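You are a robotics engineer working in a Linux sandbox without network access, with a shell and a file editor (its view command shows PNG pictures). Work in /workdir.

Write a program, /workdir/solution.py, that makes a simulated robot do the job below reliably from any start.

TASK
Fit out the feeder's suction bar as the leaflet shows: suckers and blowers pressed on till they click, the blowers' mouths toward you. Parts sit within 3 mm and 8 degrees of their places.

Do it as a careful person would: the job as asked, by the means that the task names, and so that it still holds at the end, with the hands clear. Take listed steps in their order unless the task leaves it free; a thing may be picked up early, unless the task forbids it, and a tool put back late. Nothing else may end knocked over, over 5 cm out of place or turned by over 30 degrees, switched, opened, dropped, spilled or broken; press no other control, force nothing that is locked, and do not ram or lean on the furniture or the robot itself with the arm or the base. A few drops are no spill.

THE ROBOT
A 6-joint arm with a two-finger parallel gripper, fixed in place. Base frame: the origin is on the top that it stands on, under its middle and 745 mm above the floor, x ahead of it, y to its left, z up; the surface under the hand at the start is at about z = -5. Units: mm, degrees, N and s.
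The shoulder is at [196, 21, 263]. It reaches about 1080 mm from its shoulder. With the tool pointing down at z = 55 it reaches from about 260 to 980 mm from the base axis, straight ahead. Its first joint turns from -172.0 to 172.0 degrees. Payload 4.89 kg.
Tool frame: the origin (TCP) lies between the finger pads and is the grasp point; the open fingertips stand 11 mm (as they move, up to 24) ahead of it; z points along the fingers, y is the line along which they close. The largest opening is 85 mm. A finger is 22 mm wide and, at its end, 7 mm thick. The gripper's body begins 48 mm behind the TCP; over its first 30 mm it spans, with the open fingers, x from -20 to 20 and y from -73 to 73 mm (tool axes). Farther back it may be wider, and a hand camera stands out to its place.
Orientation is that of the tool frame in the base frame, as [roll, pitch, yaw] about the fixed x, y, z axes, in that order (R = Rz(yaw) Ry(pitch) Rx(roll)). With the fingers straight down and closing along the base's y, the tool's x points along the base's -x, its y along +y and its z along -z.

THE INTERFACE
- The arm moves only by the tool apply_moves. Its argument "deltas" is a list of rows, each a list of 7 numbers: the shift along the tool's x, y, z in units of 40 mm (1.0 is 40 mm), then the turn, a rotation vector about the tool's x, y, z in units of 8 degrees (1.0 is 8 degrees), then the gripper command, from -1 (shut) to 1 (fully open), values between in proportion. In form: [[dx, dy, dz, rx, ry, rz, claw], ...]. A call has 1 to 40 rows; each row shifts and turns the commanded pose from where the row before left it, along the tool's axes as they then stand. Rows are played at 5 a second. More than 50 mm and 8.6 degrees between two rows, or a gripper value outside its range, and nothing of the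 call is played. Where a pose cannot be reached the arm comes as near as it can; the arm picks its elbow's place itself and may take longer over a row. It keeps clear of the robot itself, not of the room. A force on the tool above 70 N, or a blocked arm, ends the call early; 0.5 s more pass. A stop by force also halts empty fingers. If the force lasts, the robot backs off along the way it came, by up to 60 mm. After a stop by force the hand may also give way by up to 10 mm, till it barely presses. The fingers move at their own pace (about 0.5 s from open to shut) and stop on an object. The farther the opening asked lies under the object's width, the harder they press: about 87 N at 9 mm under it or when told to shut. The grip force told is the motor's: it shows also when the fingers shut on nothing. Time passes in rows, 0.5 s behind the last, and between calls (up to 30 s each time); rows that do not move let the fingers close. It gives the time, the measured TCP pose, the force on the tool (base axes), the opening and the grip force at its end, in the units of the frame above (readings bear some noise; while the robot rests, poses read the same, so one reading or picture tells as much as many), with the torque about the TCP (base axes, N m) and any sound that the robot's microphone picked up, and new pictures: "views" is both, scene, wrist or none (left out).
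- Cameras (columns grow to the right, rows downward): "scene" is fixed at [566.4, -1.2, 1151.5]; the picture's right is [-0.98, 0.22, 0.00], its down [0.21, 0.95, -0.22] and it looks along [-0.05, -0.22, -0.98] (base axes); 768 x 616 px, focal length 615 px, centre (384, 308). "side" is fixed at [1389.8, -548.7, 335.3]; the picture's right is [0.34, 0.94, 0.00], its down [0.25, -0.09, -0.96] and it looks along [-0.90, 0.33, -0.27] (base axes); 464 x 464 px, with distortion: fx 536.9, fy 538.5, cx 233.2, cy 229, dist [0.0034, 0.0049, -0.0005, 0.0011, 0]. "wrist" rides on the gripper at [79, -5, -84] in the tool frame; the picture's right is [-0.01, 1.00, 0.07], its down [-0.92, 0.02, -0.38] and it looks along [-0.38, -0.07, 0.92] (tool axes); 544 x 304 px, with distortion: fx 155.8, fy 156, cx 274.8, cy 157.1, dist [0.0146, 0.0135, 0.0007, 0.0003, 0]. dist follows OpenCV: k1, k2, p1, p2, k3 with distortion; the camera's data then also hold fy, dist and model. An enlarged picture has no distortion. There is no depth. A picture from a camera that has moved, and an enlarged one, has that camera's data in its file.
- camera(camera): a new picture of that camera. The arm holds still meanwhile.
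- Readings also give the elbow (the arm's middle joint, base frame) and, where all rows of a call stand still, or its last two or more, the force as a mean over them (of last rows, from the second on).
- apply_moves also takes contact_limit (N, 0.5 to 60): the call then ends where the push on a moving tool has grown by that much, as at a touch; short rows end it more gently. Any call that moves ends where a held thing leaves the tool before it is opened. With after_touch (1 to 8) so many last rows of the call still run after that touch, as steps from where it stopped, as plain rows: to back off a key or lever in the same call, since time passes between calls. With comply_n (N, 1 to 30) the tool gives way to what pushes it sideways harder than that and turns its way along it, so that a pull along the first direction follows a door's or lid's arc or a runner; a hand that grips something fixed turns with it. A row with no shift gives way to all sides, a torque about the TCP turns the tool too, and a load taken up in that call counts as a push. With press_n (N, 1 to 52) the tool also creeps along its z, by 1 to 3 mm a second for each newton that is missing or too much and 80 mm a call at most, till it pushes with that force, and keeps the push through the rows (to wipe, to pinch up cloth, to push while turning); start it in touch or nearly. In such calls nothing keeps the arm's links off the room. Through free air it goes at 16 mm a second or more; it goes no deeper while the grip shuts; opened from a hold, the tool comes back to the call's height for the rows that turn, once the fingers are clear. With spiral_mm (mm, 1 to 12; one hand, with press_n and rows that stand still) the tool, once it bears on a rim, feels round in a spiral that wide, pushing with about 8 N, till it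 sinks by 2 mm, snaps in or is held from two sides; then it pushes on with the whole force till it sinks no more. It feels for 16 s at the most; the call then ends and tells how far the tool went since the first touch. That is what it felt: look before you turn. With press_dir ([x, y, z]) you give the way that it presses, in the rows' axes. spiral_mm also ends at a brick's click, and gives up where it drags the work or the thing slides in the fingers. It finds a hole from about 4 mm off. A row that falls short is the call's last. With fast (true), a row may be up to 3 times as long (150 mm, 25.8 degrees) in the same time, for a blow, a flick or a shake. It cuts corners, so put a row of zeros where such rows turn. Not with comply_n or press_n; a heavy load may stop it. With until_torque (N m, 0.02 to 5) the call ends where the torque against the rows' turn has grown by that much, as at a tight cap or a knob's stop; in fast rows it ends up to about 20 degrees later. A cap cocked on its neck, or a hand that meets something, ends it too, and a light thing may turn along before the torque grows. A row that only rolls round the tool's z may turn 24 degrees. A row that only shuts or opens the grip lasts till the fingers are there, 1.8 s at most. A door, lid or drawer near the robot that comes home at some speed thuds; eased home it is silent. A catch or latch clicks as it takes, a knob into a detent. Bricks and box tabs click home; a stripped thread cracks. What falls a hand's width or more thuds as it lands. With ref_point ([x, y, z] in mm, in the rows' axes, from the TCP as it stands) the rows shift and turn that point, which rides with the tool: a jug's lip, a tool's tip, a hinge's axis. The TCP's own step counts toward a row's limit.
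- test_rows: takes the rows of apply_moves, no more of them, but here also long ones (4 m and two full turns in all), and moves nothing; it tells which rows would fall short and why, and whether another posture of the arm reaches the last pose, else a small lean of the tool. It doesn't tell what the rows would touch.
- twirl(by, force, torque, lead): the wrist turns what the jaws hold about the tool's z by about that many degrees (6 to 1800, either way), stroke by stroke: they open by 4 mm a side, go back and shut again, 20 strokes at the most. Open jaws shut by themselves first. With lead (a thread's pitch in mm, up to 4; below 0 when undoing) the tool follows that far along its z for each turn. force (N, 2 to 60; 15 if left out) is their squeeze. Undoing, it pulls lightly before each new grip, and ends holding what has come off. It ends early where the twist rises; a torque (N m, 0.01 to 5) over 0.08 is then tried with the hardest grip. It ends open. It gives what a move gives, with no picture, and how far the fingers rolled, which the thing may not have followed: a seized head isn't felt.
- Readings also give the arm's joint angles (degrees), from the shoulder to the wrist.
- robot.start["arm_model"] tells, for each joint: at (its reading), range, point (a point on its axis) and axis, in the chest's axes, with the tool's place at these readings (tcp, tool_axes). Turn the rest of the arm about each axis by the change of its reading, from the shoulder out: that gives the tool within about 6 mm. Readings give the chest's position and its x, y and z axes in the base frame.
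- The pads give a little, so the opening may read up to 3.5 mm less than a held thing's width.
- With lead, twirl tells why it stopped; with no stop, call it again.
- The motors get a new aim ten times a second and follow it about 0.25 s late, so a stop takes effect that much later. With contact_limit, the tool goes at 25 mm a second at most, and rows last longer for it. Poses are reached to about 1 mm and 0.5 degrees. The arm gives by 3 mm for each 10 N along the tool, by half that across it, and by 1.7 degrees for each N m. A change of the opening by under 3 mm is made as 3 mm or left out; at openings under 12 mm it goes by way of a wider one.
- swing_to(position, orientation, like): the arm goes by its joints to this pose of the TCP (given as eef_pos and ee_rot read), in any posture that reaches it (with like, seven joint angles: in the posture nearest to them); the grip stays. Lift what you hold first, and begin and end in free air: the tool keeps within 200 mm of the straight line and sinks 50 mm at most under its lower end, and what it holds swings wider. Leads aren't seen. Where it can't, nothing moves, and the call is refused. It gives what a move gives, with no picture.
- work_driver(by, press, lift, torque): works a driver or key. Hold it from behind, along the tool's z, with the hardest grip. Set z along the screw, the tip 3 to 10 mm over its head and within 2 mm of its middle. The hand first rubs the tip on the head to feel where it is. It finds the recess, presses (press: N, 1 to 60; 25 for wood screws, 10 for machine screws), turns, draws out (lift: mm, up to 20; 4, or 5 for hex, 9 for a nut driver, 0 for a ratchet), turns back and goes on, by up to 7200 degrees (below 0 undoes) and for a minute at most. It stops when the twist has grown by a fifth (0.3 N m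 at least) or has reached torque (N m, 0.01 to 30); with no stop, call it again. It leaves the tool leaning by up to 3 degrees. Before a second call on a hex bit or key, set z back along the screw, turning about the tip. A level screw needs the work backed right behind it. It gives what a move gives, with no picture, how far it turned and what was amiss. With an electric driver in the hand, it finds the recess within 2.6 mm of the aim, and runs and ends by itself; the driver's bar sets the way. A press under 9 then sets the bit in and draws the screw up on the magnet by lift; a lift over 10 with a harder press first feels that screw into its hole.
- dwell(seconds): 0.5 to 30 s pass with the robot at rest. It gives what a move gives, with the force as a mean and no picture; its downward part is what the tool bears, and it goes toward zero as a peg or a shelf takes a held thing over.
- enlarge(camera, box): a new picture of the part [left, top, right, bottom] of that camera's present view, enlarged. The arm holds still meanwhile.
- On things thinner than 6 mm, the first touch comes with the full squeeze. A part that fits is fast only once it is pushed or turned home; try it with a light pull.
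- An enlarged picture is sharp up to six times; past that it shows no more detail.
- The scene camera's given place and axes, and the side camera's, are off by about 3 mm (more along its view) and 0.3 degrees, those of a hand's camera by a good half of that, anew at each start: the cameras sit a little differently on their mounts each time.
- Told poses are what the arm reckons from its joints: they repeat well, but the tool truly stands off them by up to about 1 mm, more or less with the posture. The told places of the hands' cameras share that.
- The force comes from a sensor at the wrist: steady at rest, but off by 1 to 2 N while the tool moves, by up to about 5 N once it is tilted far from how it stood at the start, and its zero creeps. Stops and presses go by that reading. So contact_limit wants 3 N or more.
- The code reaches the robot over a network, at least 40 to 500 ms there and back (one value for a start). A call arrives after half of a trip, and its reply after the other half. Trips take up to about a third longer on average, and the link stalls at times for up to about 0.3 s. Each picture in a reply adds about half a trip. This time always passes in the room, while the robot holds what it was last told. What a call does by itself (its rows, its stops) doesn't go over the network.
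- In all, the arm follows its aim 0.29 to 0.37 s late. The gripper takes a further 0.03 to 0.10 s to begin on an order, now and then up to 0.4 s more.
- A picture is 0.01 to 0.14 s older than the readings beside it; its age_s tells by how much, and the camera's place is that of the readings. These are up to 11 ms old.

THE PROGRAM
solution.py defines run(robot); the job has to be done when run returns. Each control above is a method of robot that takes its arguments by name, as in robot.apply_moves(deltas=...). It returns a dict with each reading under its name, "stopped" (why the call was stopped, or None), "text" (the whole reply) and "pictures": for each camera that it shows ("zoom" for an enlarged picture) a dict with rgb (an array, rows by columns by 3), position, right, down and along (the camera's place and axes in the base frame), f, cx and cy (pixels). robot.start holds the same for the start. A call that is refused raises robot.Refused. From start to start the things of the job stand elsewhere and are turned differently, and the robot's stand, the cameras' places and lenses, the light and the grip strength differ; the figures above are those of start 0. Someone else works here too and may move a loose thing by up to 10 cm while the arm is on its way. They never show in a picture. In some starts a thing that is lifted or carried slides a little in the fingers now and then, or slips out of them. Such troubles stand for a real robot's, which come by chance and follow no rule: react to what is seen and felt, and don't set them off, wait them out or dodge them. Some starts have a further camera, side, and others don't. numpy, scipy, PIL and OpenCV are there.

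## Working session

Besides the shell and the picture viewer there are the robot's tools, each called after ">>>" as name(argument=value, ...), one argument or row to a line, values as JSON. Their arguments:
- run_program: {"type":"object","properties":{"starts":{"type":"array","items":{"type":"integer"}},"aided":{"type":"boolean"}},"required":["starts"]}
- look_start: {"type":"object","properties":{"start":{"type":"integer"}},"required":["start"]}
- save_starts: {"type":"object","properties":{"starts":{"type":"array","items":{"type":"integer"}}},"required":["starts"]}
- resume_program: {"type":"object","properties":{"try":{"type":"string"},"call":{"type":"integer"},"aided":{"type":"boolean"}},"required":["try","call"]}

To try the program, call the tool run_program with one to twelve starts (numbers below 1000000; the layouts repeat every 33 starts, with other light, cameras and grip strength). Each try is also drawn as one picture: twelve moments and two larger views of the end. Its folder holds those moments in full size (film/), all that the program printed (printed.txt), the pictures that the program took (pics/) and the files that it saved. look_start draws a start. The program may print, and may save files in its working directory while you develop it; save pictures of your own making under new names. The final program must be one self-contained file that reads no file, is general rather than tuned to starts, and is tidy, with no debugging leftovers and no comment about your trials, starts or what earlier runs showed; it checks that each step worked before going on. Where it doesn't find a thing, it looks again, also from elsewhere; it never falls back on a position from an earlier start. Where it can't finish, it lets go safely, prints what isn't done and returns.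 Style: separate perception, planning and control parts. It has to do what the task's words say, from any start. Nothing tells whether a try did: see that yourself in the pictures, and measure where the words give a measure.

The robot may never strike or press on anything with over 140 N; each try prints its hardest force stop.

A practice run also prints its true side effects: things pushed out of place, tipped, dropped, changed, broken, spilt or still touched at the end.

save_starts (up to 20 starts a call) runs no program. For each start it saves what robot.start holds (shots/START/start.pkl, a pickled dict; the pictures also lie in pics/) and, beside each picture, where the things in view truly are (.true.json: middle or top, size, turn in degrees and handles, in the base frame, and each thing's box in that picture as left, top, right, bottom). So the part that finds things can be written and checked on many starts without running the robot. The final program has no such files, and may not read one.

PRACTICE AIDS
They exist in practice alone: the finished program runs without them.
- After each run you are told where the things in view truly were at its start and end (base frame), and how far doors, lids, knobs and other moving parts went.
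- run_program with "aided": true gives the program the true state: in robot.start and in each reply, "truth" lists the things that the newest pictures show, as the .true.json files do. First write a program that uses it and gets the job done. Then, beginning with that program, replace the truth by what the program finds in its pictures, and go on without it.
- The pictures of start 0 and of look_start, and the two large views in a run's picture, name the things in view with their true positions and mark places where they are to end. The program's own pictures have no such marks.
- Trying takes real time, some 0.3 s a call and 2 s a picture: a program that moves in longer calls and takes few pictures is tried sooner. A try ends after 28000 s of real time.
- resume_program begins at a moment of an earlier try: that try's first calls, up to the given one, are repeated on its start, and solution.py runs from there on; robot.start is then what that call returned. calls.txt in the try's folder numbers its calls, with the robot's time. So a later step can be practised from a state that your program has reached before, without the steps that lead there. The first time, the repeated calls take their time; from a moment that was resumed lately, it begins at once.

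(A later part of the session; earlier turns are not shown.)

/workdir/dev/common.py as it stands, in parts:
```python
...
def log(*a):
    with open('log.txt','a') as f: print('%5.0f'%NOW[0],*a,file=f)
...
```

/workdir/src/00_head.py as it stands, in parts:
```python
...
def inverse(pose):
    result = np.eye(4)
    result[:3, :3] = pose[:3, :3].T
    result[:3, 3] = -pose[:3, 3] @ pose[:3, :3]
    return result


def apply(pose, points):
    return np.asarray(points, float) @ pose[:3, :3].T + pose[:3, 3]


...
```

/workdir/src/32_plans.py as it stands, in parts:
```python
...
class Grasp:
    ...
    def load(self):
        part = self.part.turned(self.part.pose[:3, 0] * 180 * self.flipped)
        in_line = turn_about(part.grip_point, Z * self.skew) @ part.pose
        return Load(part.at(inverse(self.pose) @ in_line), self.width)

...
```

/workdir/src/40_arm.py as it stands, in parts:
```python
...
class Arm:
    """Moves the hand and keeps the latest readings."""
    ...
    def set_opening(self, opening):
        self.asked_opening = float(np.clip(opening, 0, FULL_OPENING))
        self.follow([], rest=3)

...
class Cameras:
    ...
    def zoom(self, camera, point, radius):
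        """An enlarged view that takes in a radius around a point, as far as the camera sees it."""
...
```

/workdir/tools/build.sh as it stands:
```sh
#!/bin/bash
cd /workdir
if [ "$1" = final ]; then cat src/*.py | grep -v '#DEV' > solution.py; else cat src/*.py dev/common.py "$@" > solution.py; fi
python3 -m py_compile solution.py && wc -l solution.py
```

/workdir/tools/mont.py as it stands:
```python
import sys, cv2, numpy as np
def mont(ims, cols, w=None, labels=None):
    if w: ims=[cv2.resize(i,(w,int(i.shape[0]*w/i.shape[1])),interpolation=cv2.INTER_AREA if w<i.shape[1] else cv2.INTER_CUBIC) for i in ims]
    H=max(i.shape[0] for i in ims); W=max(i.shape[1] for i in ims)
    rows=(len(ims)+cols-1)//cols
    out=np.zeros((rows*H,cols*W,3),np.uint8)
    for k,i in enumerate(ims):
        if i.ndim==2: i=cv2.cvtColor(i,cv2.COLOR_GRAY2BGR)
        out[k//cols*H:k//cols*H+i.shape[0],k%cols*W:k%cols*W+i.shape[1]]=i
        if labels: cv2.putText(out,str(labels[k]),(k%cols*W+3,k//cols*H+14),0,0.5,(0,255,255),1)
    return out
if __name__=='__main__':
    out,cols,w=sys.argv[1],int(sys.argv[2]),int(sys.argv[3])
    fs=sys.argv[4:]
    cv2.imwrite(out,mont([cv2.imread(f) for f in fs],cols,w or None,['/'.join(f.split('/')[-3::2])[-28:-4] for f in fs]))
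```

```bash
cd /workdir; cat > dev/slips.py <<'E'
_follow=Arm.follow; _left=[5]; _rng=[]
def _dropping(self,poses,rest=0,**o):
    if not _rng: _rng.append(np.random.default_rng(int(abs(self.world.hand.eye[0])*1000)))
    if self.load and len(poses)>5 and not o and _left[0] and _rng[0].random()<0.36:
        _left[0]-=1; k=_rng[0].integers(2,len(poses)); _follow(self,poses[:k])
        a=self.asked_opening; log('DROP',self.load.part.kind.colour,apply(inverse(self.world.bar.pose),self.position))
        self.set_opening(self.load.width+8); self.set_opening(a); self.stopped='dropped for a test %d'%_left[0]
        return False
    return _follow(self,poses,rest,**o)
Arm.follow=_dropping
E
tools/build.sh dev/slips.py; sleep 500; cat /tmp/a.txt /tmp/b.txt
```

```text
2369 solution.py
035_start52 black rest 2 at [733.1, -170.7] yaw 254.5 bar [-191.   17.] taken 125 ['bla180', 'bla180', 'bla180', 'bla180', 'bla180', 'bla180', 'bla180', 'LOOP'] 15s
035_start52 brass rest 1 at [672.1, -122.4] yaw 251.4 bar [-136.  -38.] taken 125 ['NO GRASP'] 2s
035_start52 blue rest 2 at [346.0, -246.6] yaw 70.8 bar [202.  47.] taken -25 ['blu180', 'blu180', 'blu180', 'blu180', 'blu180', 'blu180', 'blu180', 'LOOP'] 14s
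035_start52 blue rest 2 at [863.5, -111.7] yaw 141.5 bar [-328.  -26.] taken -25 ['blu180', 'blu180', 'blu180', 'blu180', 'blu180', 'blu180', 'blu180', 'LOOP'] 15s
035_start52 black rest 2 at [702.7, -206.9] yaw 295.3 bar [-157.   50.] taken 125 ['bla180', 'bla180', 'bla180', 'bla180', 'bla180', 'bla180', 'bla180', 'LOOP'] 15s
035_start52 blue rest 2 at [494.2, 22.4] yaw 222.7 bar [  23. -203.] taken -25 ['blu180', 'blu180', 'blu180', 'blu180', 'blu180', 'blu180', 'blu180', 'LOOP'] 14s
035_start52 black rest 2 at [348.8, -287.2] yaw 87.8 bar [204.  88.] taken -125 ['bla180', 'bla180', 'bla180', 'bla180', 'bla180', 'bla180', 'bla180', 'LOOP'] 10s
035_start52 blue rest 2 at [574.7, -139.0] yaw 229.9 bar [-38. -33.] taken -25 ['NO GRASP'] 5s
035_start52 black rest 2 at [553.4, -80.9] yaw 306.8 bar [-23. -93.] taken -125 ['bla180', 'bla180', 'bla180', 'bla180', 'bla180', 'bla180', 'bla180', 'LOOP'] 13s
035_start52 ok 0.64 steps 3.4 time 9
035_start33 steel rest 1 at [613.3, -293.4] yaw 180.5 bar [-74.  44.] taken 25 ['bla0', 'NO GRASP'] 5s
035_start33 blue rest 2 at [511.5, -73.4] yaw 166.2 bar [  24. -178.] taken -25 ['blu180', 'blu180', 'blu180', 'blu180', 'blu180', 'blu180', 'blu180', 'LOOP'] 14s
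035_start33 brass rest 1 at [604.8, -285.7] yaw 212.9 bar [-65.  36.] taken -125 ['bla0', 'NO GRASP'] 5s
035_start33 black rest 2 at [545.6, -355.8] yaw 182.3 bar [ -5. 105.] taken -125 ['bla180', 'bla180', 'bla180', 'bla180', 'bla180', 'bla180', 'bla180', 'LOOP'] 14s
035_start33 ok 0.84 steps 2.0 time 6
035_start36 black rest 2 at [801.3, 98.7] yaw 29.3 bar [-274.  -20.] taken 125 ['bla180', 'bla180', 'bla180', 'bla180', 'bla180', 'bla180', 'bla180', 'LOOP'] 12s
035_start36 blue rest 2 at [756.2, -62.5] yaw 315.4 bar [-192.  126.] taken -25 ['blu180', 'blu180', 'blu180', 'blu180', 'blu180', 'blu180', 'blu180', 'LOOP'] 17s
035_start36 blue rest 2 at [475.1, 89.1] yaw 276.3 bar [ 45. -89.] taken 25 ['blu180', 'blu180', 'blu180', 'blu180', 'blu180', 'blu180', 'blu180', 'LOOP'] 13s
035_start41 blue rest 2 at [374.3, -404.6] yaw 288.7 bar [ 28. -32.] taken 25 ['NO GRASP'] 5s
035_start41 steel rest 1 at [295.0, -362.1] yaw 142.2 bar [-61. -46.] taken -25 ['NO GRASP'] 2s
035_start41 blue rest 2 at [356.0, -304.2] yaw 30.6 bar [-47.  37.] taken 25 ['blu180', 'blu180', 'blu180', 'blu180', 'blu180', 'blu180', 'blu180', 'LOOP'] 15s
035_start41 black rest 2 at [210.4, -279.0] yaw 175.9 bar [-179.  -30.] taken -125 ['bla180', 'bla180', 'bla180', 'bla180', 'bla180', 'bla180', 'bla180', 'LOOP'] 12s
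035_start41 black rest 1 at [230.0, -240.2] yaw 277.7 bar [-186.   13.] taken -125 ['NO GRASP'] 0s
035_start41 black rest 2 at [220.0, -289.6] yaw 90.2 bar [-165.  -33.] taken 125 ['bla180', 'bla180', 'bla180', 'bla180', 'bla180', 'bla180', 'bla180', 'LOOP'] 13s
035_start41 black rest 2 at [232.1, -323.5] yaw 273.1 bar [-135.  -52.] taken 125 ['bla180', 'bla180', 'bla180', 'bla180', 'bla180', 'bla180', 'bla180', 'LOOP'] 13s
035_start41 ok 0.72 steps 2.5 time 6
035_start42 blue rest 2 at [90.3, 353.6] yaw 15.7 bar [173. -92.] taken 25 ['blu180', 'blu180', 'blu180', 'blu180', 'blu180', 'blu180', 'blu180', 'LOOP'] 13s
035_start42 black rest 2 at [73.1, 345.8] yaw 69.9 bar [ 177. -111.] taken -125 ['bla180', 'bla180', 'bla180', 'bla180', 'bla180', 'bla180', 'bla180', 'LOOP'] 11s
035_start42 black rest 2 at [248.6, 420.2] yaw 275.4 bar [148.  77.] taken -125 ['bla180', 'bla180', 'bla180', 'bla180', 'bla180', 'bla180', 'bla180', 'LOOP'] 12s
035_start42 ok 0.88 steps 2.3 time 6
035_start45 blue rest 2 at [705.9, 20.6] yaw 78.2 bar [155.  60.] taken 25 ['blu180', 'blu180', 'blu180', 'blu180', 'blu180', 'blu180', 'blu180', 'LOOP'] 13s
035_start45 blue rest 2 at [244.5, -228.6] yaw 141.2 bar [-353.  -71.] taken 25 ['blu180', 'blu180', 'blu180', 'blu180', 'blu180', 'blu180', 'blu180', 'LOOP'] 10s
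035_start45 brass rest 1 at [433.4, -71.6] yaw 345.1 bar [-132.   36.] taken 125 ['NO GRASP'] 1s
035_start45 black rest 2 at [1043.5, -84.3] yaw 269.4 bar [ 458. -123.] taken -125 ['bla180', 'bla180', 'bla180', 'bla180', 'bla180', 'bla180', 'bla180', 'LOOP'] 11s
035_start45 black rest 2 at [571.1, -2.7] yaw 100.1 bar [19. 70.] taken 125 ['bla180', 'bla180', 'bla180', 'bla180', 'bla180', 'bla180', 'bla180', 'LOOP'] 14s
035_start45 blue rest 2 at [850.1, 1.8] yaw 273.1 bar [290.   7.] taken 25 ['blu180', 'blu180', 'blu180', 'blu180', 'blu180', 'blu180', 'blu180', 'LOOP'] 12s
035_start45 black rest 2 at [264.5, -284.5] yaw 289.2 bar [-347. -130.] taken 125 ['bla180', 'bla180', 'bla180', 'bla180', 'bla180', 'bla180', 'bla180', 'LOOP'] 10s
035_start45 red rest 1 at [590.4, -32.5] yaw 155.2 bar [30. 36.] taken -75 ['NO GRASP'] 2s
035_start45 blue rest 2 at [566.1, -38.3] yaw 289.2 bar [ 5. 36.] taken 25 ['blu180', 'blu180', 'blu180', 'blu180', 'blu180', 'blu180', 'blu180', 'LOOP'] 14s
035_start45 ok 0.64 steps 3.3 time 8
```

>>> run_program(
  starts=[67,68,38,40,43,44,47,48],
  aided=true,
)

```text
start 67: the program ran to its end; ended at 895 s after 571 calls; force stops 1, the hardest at 70 N; side effects: none; picture: runs/037_start67/film.png
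truly, at the start (base frame, mm): long brass sleeve middle [589.0, -95.0, 5.0], turned -53.0 degrees; short steel sleeve middle [341.0, 176.0, 0.0], turned -106.0 degrees; long brass sleeve middle [414.0, -93.0, 5.0], turned 117.0 degrees; short steel sleeve middle [423.0, 121.0, 0.0], turned 38.0 degrees; big black sucker middle [-11.0, 399.0, 3.0], turned -109.0 degrees; small blue sucker middle [260.0, -15.0, 3.0], turned -54.0 degrees; red blower middle [498.0, -241.0, 1.0], turned 136.0 degrees; big black sucker middle [137.0, 280.0, 3.0], turned -18.0 degrees; small blue sucker middle [442.0, 159.0, 3.0], turned 64.0 degrees; red blower middle [341.0, -79.0, 1.0], turned 137.0 degrees; leaflet middle [433.0, 377.0, 115.0], turned -30.0 degrees; spray powder carton middle [711.0, 143.0, 92.0], turned -148.0 degrees
truly, at the end (base frame, mm): long brass sleeve middle [235.0, 159.0, 51.0], turned 146.0 degrees; short steel sleeve middle [347.0, 62.0, 46.0], turned -152.0 degrees; long brass sleeve middle [422.0, -4.0, 51.0], turned 146.0 degrees; short steel sleeve middle [310.0, 94.0, 46.0], turned 157.0 degrees; big black sucker middle [235.0, 159.0, 75.0], turned 176.0 degrees; small blue sucker middle [347.0, 61.0, 65.0], turned -26.0 degrees; red blower middle [379.0, 23.0, 48.0], turned -42.0 degrees; big black sucker middle [422.0, -4.0, 75.0], turned -92.0 degrees; small blue sucker middle [310.0, 94.0, 65.0], turned -131.0 degrees; red blower middle [267.0, 121.0, 48.0], turned -42.0 degrees; spray powder carton middle [711.0, 143.0, 92.0], turned -148.0 degrees; drilled block middle [656.0, -50.0, 12.0], turned -85.0 degrees; leaflet middle [433.0, 377.0, 115.0], turned -30.0 degrees
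long brass sleeve: dropped for a test 4
a long brass sleeve slipped out of the fingers
red blower: dropped for a test 3
a red blower slipped out of the fingers
red blower: it does not show on its seat
the suction bar is fitted out

start 68: the program ran to its end; ended at 714 s after 526 calls; force stops 0; side effects: none; picture: runs/037_start68/film.png
truly, at the start (base frame, mm): long brass sleeve middle [446.0, -590.0, 9.0], turned 73.0 degrees; short steel sleeve middle [109.0, -411.0, 4.0], turned 69.0 degrees; long brass sleeve middle [593.0, -514.0, 9.0], turned 150.0 degrees; short steel sleeve middle [108.0, -546.0, 4.0], turned 30.0 degrees; big black sucker middle [217.0, -624.0, 7.0], turned 54.0 degrees; small blue sucker middle [322.0, -479.0, 7.0], turned -66.0 degrees; red blower middle [280.0, -359.0, 5.0], turned 55.0 degrees; big black sucker middle [497.0, -689.0, 7.0], turned -61.0 degrees; small blue sucker middle [169.0, -564.0, 7.0], turned -153.0 degrees; red blower middle [293.0, -273.0, 5.0], turned -98.0 degrees; leaflet middle [117.0, -794.0, 134.0], turned 149.0 degrees; drilled block middle [-80.0, -403.0, 5.0], turned 170.0 degrees
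truly, at the end (base frame, mm): long brass sleeve middle [365.0, -588.0, 53.0], turned 72.0 degrees; short steel sleeve middle [250.0, -503.0, 48.0], turned 84.0 degrees; long brass sleeve middle [172.0, -445.0, 53.0], turned 135.0 degrees; short steel sleeve middle [288.0, -531.0, 48.0], turned -61.0 degrees; big black sucker middle [366.0, -588.0, 76.0], turned 70.0 degrees; small blue sucker middle [288.0, -531.0, 67.0], turned -94.0 degrees; red blower middle [215.0, -468.0, 50.0], turned 144.0 degrees; big black sucker middle [172.0, -445.0, 76.0], turned -88.0 degrees; small blue sucker middle [249.0, -502.0, 67.0], turned -137.0 degrees; red blower middle [331.0, -554.0, 50.0], turned 144.0 degrees; leather ink dabber middle [474.0, -418.0, 46.0], turned 96.0 degrees; drilled block middle [-80.0, -403.0, 5.0], turned 170.0 degrees; leaflet middle [117.0, -794.0, 134.0], turned 149.0 degrees
short steel sleeve: dropped for a test 4
a short steel sleeve slipped out of the fingers
red blower: dropped for a test 3
a red blower slipped out of the fingers
red blower: it is not yet fully turned
the suction bar is fitted out

start 38: the program ran to its end; ended at 829 s after 581 calls; force stops 0; side effects: none; picture: runs/037_start38/film.png
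truly, at the start (base frame, mm): long brass sleeve middle [106.0, -372.0, 5.0], turned 165.0 degrees; short steel sleeve middle [634.0, -462.0, 0.0], turned 75.0 degrees; long brass sleeve middle [755.0, -490.0, 5.0], turned -169.0 degrees; short steel sleeve middle [402.0, -274.0, 0.0], turned 51.0 degrees; big black sucker middle [222.0, -307.0, 3.0], turned 175.0 degrees; small blue sucker middle [571.0, -616.0, 3.0], turned -133.0 degrees; red blower middle [675.0, -223.0, 1.0], turned -26.0 degrees; big black sucker middle [385.0, -180.0, 3.0], turned -82.0 degrees; small blue sucker middle [481.0, -462.0, 3.0], turned 173.0 degrees; red blower middle [602.0, -435.0, 1.0], turned 146.0 degrees
truly, at the end (base frame, mm): long brass sleeve middle [326.0, -308.0, 51.0], turned 179.0 degrees; short steel sleeve middle [471.0, -340.0, 46.0], turned 75.0 degrees; long brass sleeve middle [568.0, -362.0, 51.0], turned 153.0 degrees; short steel sleeve middle [423.0, -330.0, 46.0], turned 51.0 degrees; big black sucker middle [568.0, -362.0, 75.0], turned -155.0 degrees; small blue sucker middle [422.0, -330.0, 65.0], turned -120.0 degrees; red blower middle [518.0, -359.0, 48.0], turned -13.0 degrees; big black sucker middle [325.0, -308.0, 75.0], turned -97.0 degrees; small blue sucker middle [471.0, -340.0, 65.0], turned 173.0 degrees; red blower middle [372.0, -327.0, 49.0], turned -13.0 degrees; drilled block middle [814.0, -280.0, 1.0], turned -47.0 degrees
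long brass sleeve: dropped for a test 4
a long brass sleeve slipped out of the fingers
long brass sleeve: it is not where it was seen
small blue sucker: dropped for a test 3
a small blue sucker slipped out of the fingers
red blower: dropped for a test 2
a red blower slipped out of the fingers
the suction bar is fitted out

start 40: the program ran to its end; ended at 931 s after 634 calls; force stops 0; side effects: none; picture: runs/037_start40/film.png
truly, at the start (base frame, mm): long brass sleeve middle [537.0, -517.0, 9.0], turned -167.0 degrees; short steel sleeve middle [590.0, -456.0, 5.0], turned 2.0 degrees; long brass sleeve middle [452.0, -575.0, 9.0], turned -16.0 degrees; short steel sleeve middle [252.0, -171.0, 5.0], turned 69.0 degrees; big black sucker middle [351.0, -154.0, 7.0], turned -104.0 degrees; small blue sucker middle [343.0, -250.0, 7.0], turned 99.0 degrees; red blower middle [348.0, -444.0, 6.0], turned 39.0 degrees; big black sucker middle [169.0, -41.0, 7.0], turned -59.0 degrees; small blue sucker middle [547.0, -403.0, 7.0], turned 74.0 degrees; red blower middle [497.0, -351.0, 6.0], turned 171.0 degrees; leaflet middle [731.0, -315.0, 121.0], turned -56.0 degrees
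truly, at the end (base frame, mm): long brass sleeve middle [433.0, -491.0, 52.0], turned -152.0 degrees; short steel sleeve middle [386.0, -410.0, 48.0], turned -29.0 degrees; long brass sleeve middle [316.0, -288.0, 52.0], turned -32.0 degrees; short steel sleeve middle [362.0, -370.0, 48.0], turned 71.0 degrees; big black sucker middle [315.0, -288.0, 75.0], turned -120.0 degrees; small blue sucker middle [362.0, -369.0, 66.0], turned 130.0 degrees; red blower middle [332.0, -332.0, 51.0], turned -61.0 degrees; big black sucker middle [433.0, -491.0, 75.0], turned -12.0 degrees; small blue sucker middle [386.0, -410.0, 66.0], turned 59.0 degrees; red blower middle [403.0, -455.0, 50.0], turned -59.0 degrees; leaflet middle [731.0, -315.0, 121.0], turned -56.0 degrees; drilled block middle [648.0, -574.0, 6.0], turned -38.0 degrees
short steel sleeve: dropped for a test 4
a short steel sleeve slipped out of the fingers
big black sucker: dropped for a test 3
a big black sucker slipped out of the fingers
red blower: dropped for a test 2
a red blower slipped out of the fingers
red blower: dropped for a test 1
a red blower slipped out of the fingers
the suction bar is fitted out

start 43: the program ran to its end; ended at 400 s after 359 calls; force stops 0; side effects: none; picture: runs/037_start43/film.png
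truly, at the start (base frame, mm): long brass sleeve middle [254.0, -468.0, 4.0], turned 58.0 degrees; short steel sleeve middle [315.0, -744.0, -1.0], turned 6.0 degrees; long brass sleeve middle [515.0, -571.0, 4.0], turned 143.0 degrees; short steel sleeve middle [134.0, -232.0, -1.0], turned 85.0 degrees; big black sucker middle [369.0, -140.0, 2.0], turned 58.0 degrees; small blue sucker middle [260.0, -217.0, 2.0], turned 95.0 degrees; red blower middle [424.0, -723.0, 0.0], turned -119.0 degrees; big black sucker middle [188.0, -323.0, 2.0], turned -116.0 degrees; small blue sucker middle [457.0, -618.0, 2.0], turned 28.0 degrees; red blower middle [491.0, -481.0, 0.0], turned -84.0 degrees
truly, at the end (base frame, mm): long brass sleeve middle [319.0, -332.0, 49.0], turned 73.0 degrees; short steel sleeve middle [315.0, -744.0, -1.0], turned 6.0 degrees; long brass sleeve middle [404.0, -571.0, 1.0], turned -62.0 degrees; short steel sleeve middle [134.0, -232.0, -1.0], turned 85.0 degrees; big black sucker middle [369.0, -140.0, 2.0], turned 58.0 degrees; small blue sucker middle [260.0, -217.0, 2.0], turned 95.0 degrees; red blower middle [424.0, -723.0, 0.0], turned -119.0 degrees; big black sucker middle [188.0, -323.0, 2.0], turned -116.0 degrees; small blue sucker middle [457.0, -618.0, 2.0], turned 28.0 degrees; red blower middle [491.0, -481.0, 0.0], turned -84.0 degrees; leaflet middle [630.0, -290.0, 133.0], turned -84.0 degrees; drilled block middle [560.0, -754.0, 0.0], turned -65.0 degrees
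long brass sleeve: dropped for a test 4
a long brass sleeve slipped out of the fingers
long brass sleeve: none is in sight and within reach
long brass sleeve: none is in sight and within reach
long brass sleeve: none is in sight and within reach
long brass sleeve: none is in sight and within reach
long brass sleeve: none is in sight and within reach
long brass sleeve: none is in sight and within reach
long brass sleeve: none is in sight and within reach
stopping: gave up on the long brass sleeves
not done: a long brass sleeve is not put on; a short steel sleeve is not put on; a short steel sleeve is not put on; a big black sucker is not put on; a big black sucker is not put on; a small blue sucker is not put on; a small blue sucker is not put on; a red blower is not put on; a red blower is not put on

start 44: the program ran to its end; ended at 1201 s after 706 calls; force stops 0; side effects: none; picture: runs/037_start44/film.png
truly, at the start (base frame, mm): long brass sleeve middle [822.0, -91.0, 12.0], turned 67.0 degrees; short steel sleeve middle [370.0, -147.0, 7.0], turned 38.0 degrees; long brass sleeve middle [722.0, -124.0, 12.0], turned 86.0 degrees; short steel sleeve middle [389.0, -286.0, 7.0], turned 41.0 degrees; big black sucker middle [740.0, -242.0, 10.0], turned -173.0 degrees; small blue sucker middle [469.0, -221.0, 10.0], turned -82.0 degrees; red blower middle [545.0, -204.0, 8.0], turned -151.0 degrees; big black sucker middle [559.0, -310.0, 10.0], turned -122.0 degrees; small blue sucker middle [363.0, -243.0, 10.0], turned -69.0 degrees; red blower middle [500.0, -130.0, 8.0], turned 106.0 degrees; leaflet middle [634.0, -461.0, 133.0], turned -171.0 degrees
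truly, at the end (base frame, mm): long brass sleeve middle [407.0, -175.0, 57.0], turned 22.0 degrees; short steel sleeve middle [505.0, -169.0, 52.0], turned 36.0 degrees; long brass sleeve middle [652.0, -161.0, 57.0], turned 86.0 degrees; short steel sleeve middle [554.0, -166.0, 52.0], turned 71.0 degrees; big black sucker middle [407.0, -175.0, 81.0], turned 173.0 degrees; small blue sucker middle [505.0, -169.0, 71.0], turned -71.0 degrees; red blower middle [577.0, -265.0, 8.0], turned -130.0 degrees; big black sucker middle [652.0, -160.0, 81.0], turned -116.0 degrees; small blue sucker middle [519.0, 7.0, 10.0], turned -1.0 degrees; red blower middle [500.0, -130.0, 8.0], turned 106.0 degrees; drilled block middle [256.0, -291.0, 8.0], turned 1.0 degrees
small blue sucker: dropped for a test 4
a small blue sucker slipped out of the fingers
stopping: gave up on the small blue suckers
not done: a small blue sucker is not put on; a red blower is not put on; a red blower is not put on

start 47: the program ran to its end; ended at 681 s after 412 calls; force stops 0; side effects: none; picture: runs/037_start47/film.png
truly, at the start (base frame, mm): long brass sleeve middle [492.0, -7.0, 7.0], turned -79.0 degrees; short steel sleeve middle [374.0, 183.0, 2.0], turned 48.0 degrees; long brass sleeve middle [458.0, 287.0, 7.0], turned 83.0 degrees; short steel sleeve middle [552.0, 65.0, 2.0], turned 14.0 degrees; big black sucker middle [348.0, 271.0, 5.0], turned 125.0 degrees; small blue sucker middle [257.0, 207.0, 5.0], turned 69.0 degrees; red blower middle [468.0, 209.0, 3.0], turned -93.0 degrees; big black sucker middle [686.0, 150.0, 5.0], turned -10.0 degrees; small blue sucker middle [621.0, 92.0, 5.0], turned 95.0 degrees; red blower middle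 [772.0, 394.0, 3.0], turned -166.0 degrees
truly, at the end (base frame, mm): long brass sleeve middle [571.0, 254.0, 51.0], turned -147.0 degrees; short steel sleeve middle [374.0, 183.0, 2.0], turned 48.0 degrees; long brass sleeve middle [450.0, 126.0, 53.0], turned 67.0 degrees; short steel sleeve middle [552.0, 65.0, 2.0], turned 14.0 degrees; big black sucker middle [348.0, 271.0, 5.0], turned 125.0 degrees; small blue sucker middle [257.0, 207.0, 5.0], turned 69.0 degrees; red blower middle [468.0, 209.0, 3.0], turned -93.0 degrees; big black sucker middle [686.0, 150.0, 5.0], turned -10.0 degrees; small blue sucker middle [621.0, 92.0, 5.0], turned 95.0 degrees; red blower middle [772.0, 394.0, 3.0], turned -166.0 degrees; drilled block middle [380.0, -120.0, 3.0], turned -135.0 degrees; feeder spares pack middle [435.0, -419.0, 25.0], turned -125.0 degrees; leaflet middle [762.0, -65.0, 117.0], turned -139.0 degrees
long brass sleeve: dropped for a test 4
a long brass sleeve slipped out of the fingers
long brass sleeve: dropped for a test 3
a long brass sleeve slipped out of the fingers
long brass sleeve: none is in sight and within reach
long brass sleeve: none is in sight and within reach
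long brass sleeve: none is in sight and within reach
long brass sleeve: none is in sight and within reach
long brass sleeve: none is in sight and within reach
long brass sleeve: none is in sight and within reach
long brass sleeve: none is in sight and within reach
stopping: gave up on the long brass sleeves
not done: a long brass sleeve is not put on; a short steel sleeve is not put on; a short steel sleeve is not put on; a big black sucker is not put on; a big black sucker is not put on; a small blue sucker is not put on; a small blue sucker is not put on; a red blower is not put on; a red blower is not put on

start 48: the program ran to its end; ended at 1006 s after 629 calls; force stops 0; side effects: none; picture: runs/037_start48/film.png
truly, at the start (base frame, mm): long brass sleeve middle [609.0, -73.0, 7.0], turned -15.0 degrees; short steel sleeve middle [671.0, -413.0, 3.0], turned 6.0 degrees; long brass sleeve middle [474.0, -293.0, 7.0], turned -31.0 degrees; short steel sleeve middle [316.0, 46.0, 3.0], turned -93.0 degrees; big black sucker middle [748.0, -307.0, 6.0], turned 142.0 degrees; small blue sucker middle [634.0, -279.0, 6.0], turned -128.0 degrees; red blower middle [387.0, 30.0, 4.0], turned 135.0 degrees; big black sucker middle [592.0, -321.0, 6.0], turned 158.0 degrees; small blue sucker middle [948.0, -38.0, 6.0], turned -79.0 degrees; red blower middle [730.0, -155.0, 4.0], turned -61.0 degrees; leaflet middle [697.0, 81.0, 118.0], turned -42.0 degrees; drilled block middle [884.0, -214.0, 4.0], turned 17.0 degrees
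truly, at the end (base frame, mm): long brass sleeve middle [473.0, -83.0, 50.0], turned -29.0 degrees; short steel sleeve middle [588.0, -161.0, 45.0], turned 20.0 degrees; long brass sleeve middle [664.0, -213.0, 50.0], turned -16.0 degrees; short steel sleeve middle [549.0, -135.0, 45.0], turned -108.0 degrees; big black sucker middle [473.0, -83.0, 73.0], turned 142.0 degrees; small blue sucker middle [588.0, -161.0, 63.0], turned -130.0 degrees; red blower middle [622.0, -194.0, 48.0], turned -33.0 degrees; big black sucker middle [664.0, -213.0, 73.0], turned 173.0 degrees; small blue sucker middle [549.0, -135.0, 63.0], turned -154.0 degrees; red blower middle [656.0, -143.0, 6.0], turned 11.0 degrees; leaflet middle [697.0, 81.0, 118.0], turned -42.0 degrees; drilled block middle [884.0, -214.0, 4.0], turned 17.0 degrees
red blower: dropped for a test 4
a red blower slipped out of the fingers
red blower: dropped for a test 3
a red blower slipped out of the fingers
red blower: dropped for a test 2
a red blower slipped out of the fingers
red blower: dropped for a test 1
a red blower slipped out of the fingers
red blower: none is in sight and within reach
red blower: none is in sight and within reach
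red blower: none is in sight and within reach
red blower: none is in sight and within reach
red blower: none is in sight and within reach
red blower: none is in sight and within reach
red blower: none is in sight and within reach
stopping: gave up on the red blowers
not done: a red blower is not put on
```

```bash
cd /workdir; export OMP_NUM_THREADS=1; grep -hv "LOOP" /tmp/a.txt /tmp/b.txt | cut -c1-130 | grep -v "start52\|start33\|start41\|start45\|start42"; for r in 43 47 48; do echo $r; grep -v "   fit\|held kept\|held slid" runs/037_start$r/log.txt | tac | sed '/DROP/q' | tac | awk '/lead/{split($0,a,"ERR \\["); split(a[2],b," "); if (b[1]*b[1]+b[2]*b[2]>900) next} {print}' | head -9 | cut -c1-130; done;  python3 - <<'E'
import cv2,glob,numpy as np,json
ims=[]
for r,p in ((43,(404,-571,1)),(47,(450,126,53)),(48,(656,-143,6))):
    best=[]
    for f in sorted(glob.glob('runs/037_start%d/pics/*zoom.json'%r))[-120:]:
        c=json.load(open(f)); A=np.array([c['right'],c['down'],c['along']]); l=A@(np.array(p)-c['position']); u=l[:2]/l[2]*c['f']+(c['cx'],c['cy'])
        im=cv2.imread(f[:-4]+'png'); h,w=im.shape[:2]
        if l[2]>0 and abs(u[0]-w/2)<w/4 and abs(u[1]-h/2)<h/4: best.append((l[2],f))
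    best.sort()
    ims+=[b[1][:-4]+'png' for b in (best[:1]+best[-1:])]
open('/tmp/l.txt','w').write(' '.join(ims))
E
python3 tools/mont.py /tmp/m.png 3 450 $(cat /tmp/l.txt)
```

```text
035_start36 ok 0.76 steps 3.1 time 11
035_start37 blue rest 1 at [522.7, -376.9] yaw 138.0 bar [-132.   43.] taken -25 ['red90', 'NO GRASP'] 19s
035_start37 brass rest 1 at [234.5, -305.1] yaw 188.6 bar [165.  27.] taken -125 ['red90', 'NO GRASP'] 13s
035_start37 steel rest 1 at [406.2, -344.8] yaw 47.8 bar [-11.  34.] taken -25 ['NO GRASP'] 16s
035_start37 ok 0.80 steps 2.0 time 18
035_start39 black rest 1 at [554.1, 70.0] yaw 20.2 bar [53. 43.] taken -125 ['NO GRASP'] 2s
035_start39 steel rest 1 at [537.9, 154.2] yaw 282.0 bar [ 10. -31.] taken -25 ['NO GRASP'] 3s
035_start39 ok 0.80 steps 2.2 time 12
034_start16 black rest 2 at [217.8, 357.1] yaw 180.8 bar [-131.  -41.] taken 125 ['NO GRASP'] 10s
034_start16 black rest 2 at [179.4, 75.3] yaw 72.5 bar [-406.   33.] taken -125 ['NO GRASP'] 0s
034_start16 ok 0.80 steps 2.1 time 18
034_start18 ok 0.68 steps 3.7 time 18
43
  113 DROP brass [144.2  70.2  59.1]
  116 PRINT long brass sleeve: dropped for a test 4
  116 PRINT a long brass sleeve slipped out of the fingers
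  116    lead wrist brass [ 409. -571.] merit 0.64 ERR [0.1 0.1 0.1] tilt 90/90
  116 PRINT long brass sleeve: none is in sight and within reach
  140    lead scene brass [ 405. -571.] merit 0.44 ERR [-0.6 -0.7  0.1] tilt 90/90
  140 PRINT long brass sleeve: none is in sight and within reach
  162    lead wrist brass [ 409. -577.] merit 0.39 ERR [-1.   0.7  0.1] tilt 90/90
  177    lead scene brass [ 405. -571.] merit 0.49 ERR [-0.6 -0.7  0.1] tilt 90/90
47
  164 DROP brass [-54.1  -9.1  69.9]
  168 PRINT long brass sleeve: dropped for a test 3
  168 PRINT a long brass sleeve slipped out of the fingers
  284 PRINT long brass sleeve: none is in sight and within reach
  366 PRINT long brass sleeve: none is in sight and within reach
  455 PRINT long brass sleeve: none is in sight and within reach
  508 PRINT long brass sleeve: none is in sight and within reach
  566 PRINT long brass sleeve: none is in sight and within reach
  622 PRINT long brass sleeve: none is in sight and within reach
48
  594 DROP red [ 10.7 -70.7  36.6]
  597 PRINT red blower: dropped for a test 1
  597 PRINT a red blower slipped out of the fingers
  603    lead scene red [ 559. -240.] merit 0.86 ERR [-1.3  1.2 -0.2] tilt 90/90 yaw 99/-81.0
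  603 fetch red [ 558.2 -246.1    2.9] tilt 90 yaw -137 lean -10 w 31
  618    hover [ 559.8 -246.9    2.9] moved [ 1.5 -0.8  0. ] merit 0.69 ERR [ 0.2  0.4 -0.2] tilt 90/90 yaw 99/-81.0
  630    grip 30.1 of 30.5, 20 N [-0.2 -0.1  0.5]
  632 deliver BENCH yaw -176 lean -10 descent 45.0
  640    hover [ 491.  -262.3    2.9] moved [ 0.3  0.4 -0.5] merit 0.75 ERR [ 0.1  0.3 -0.2] tilt 90/90 yaw 60/-120.0
```

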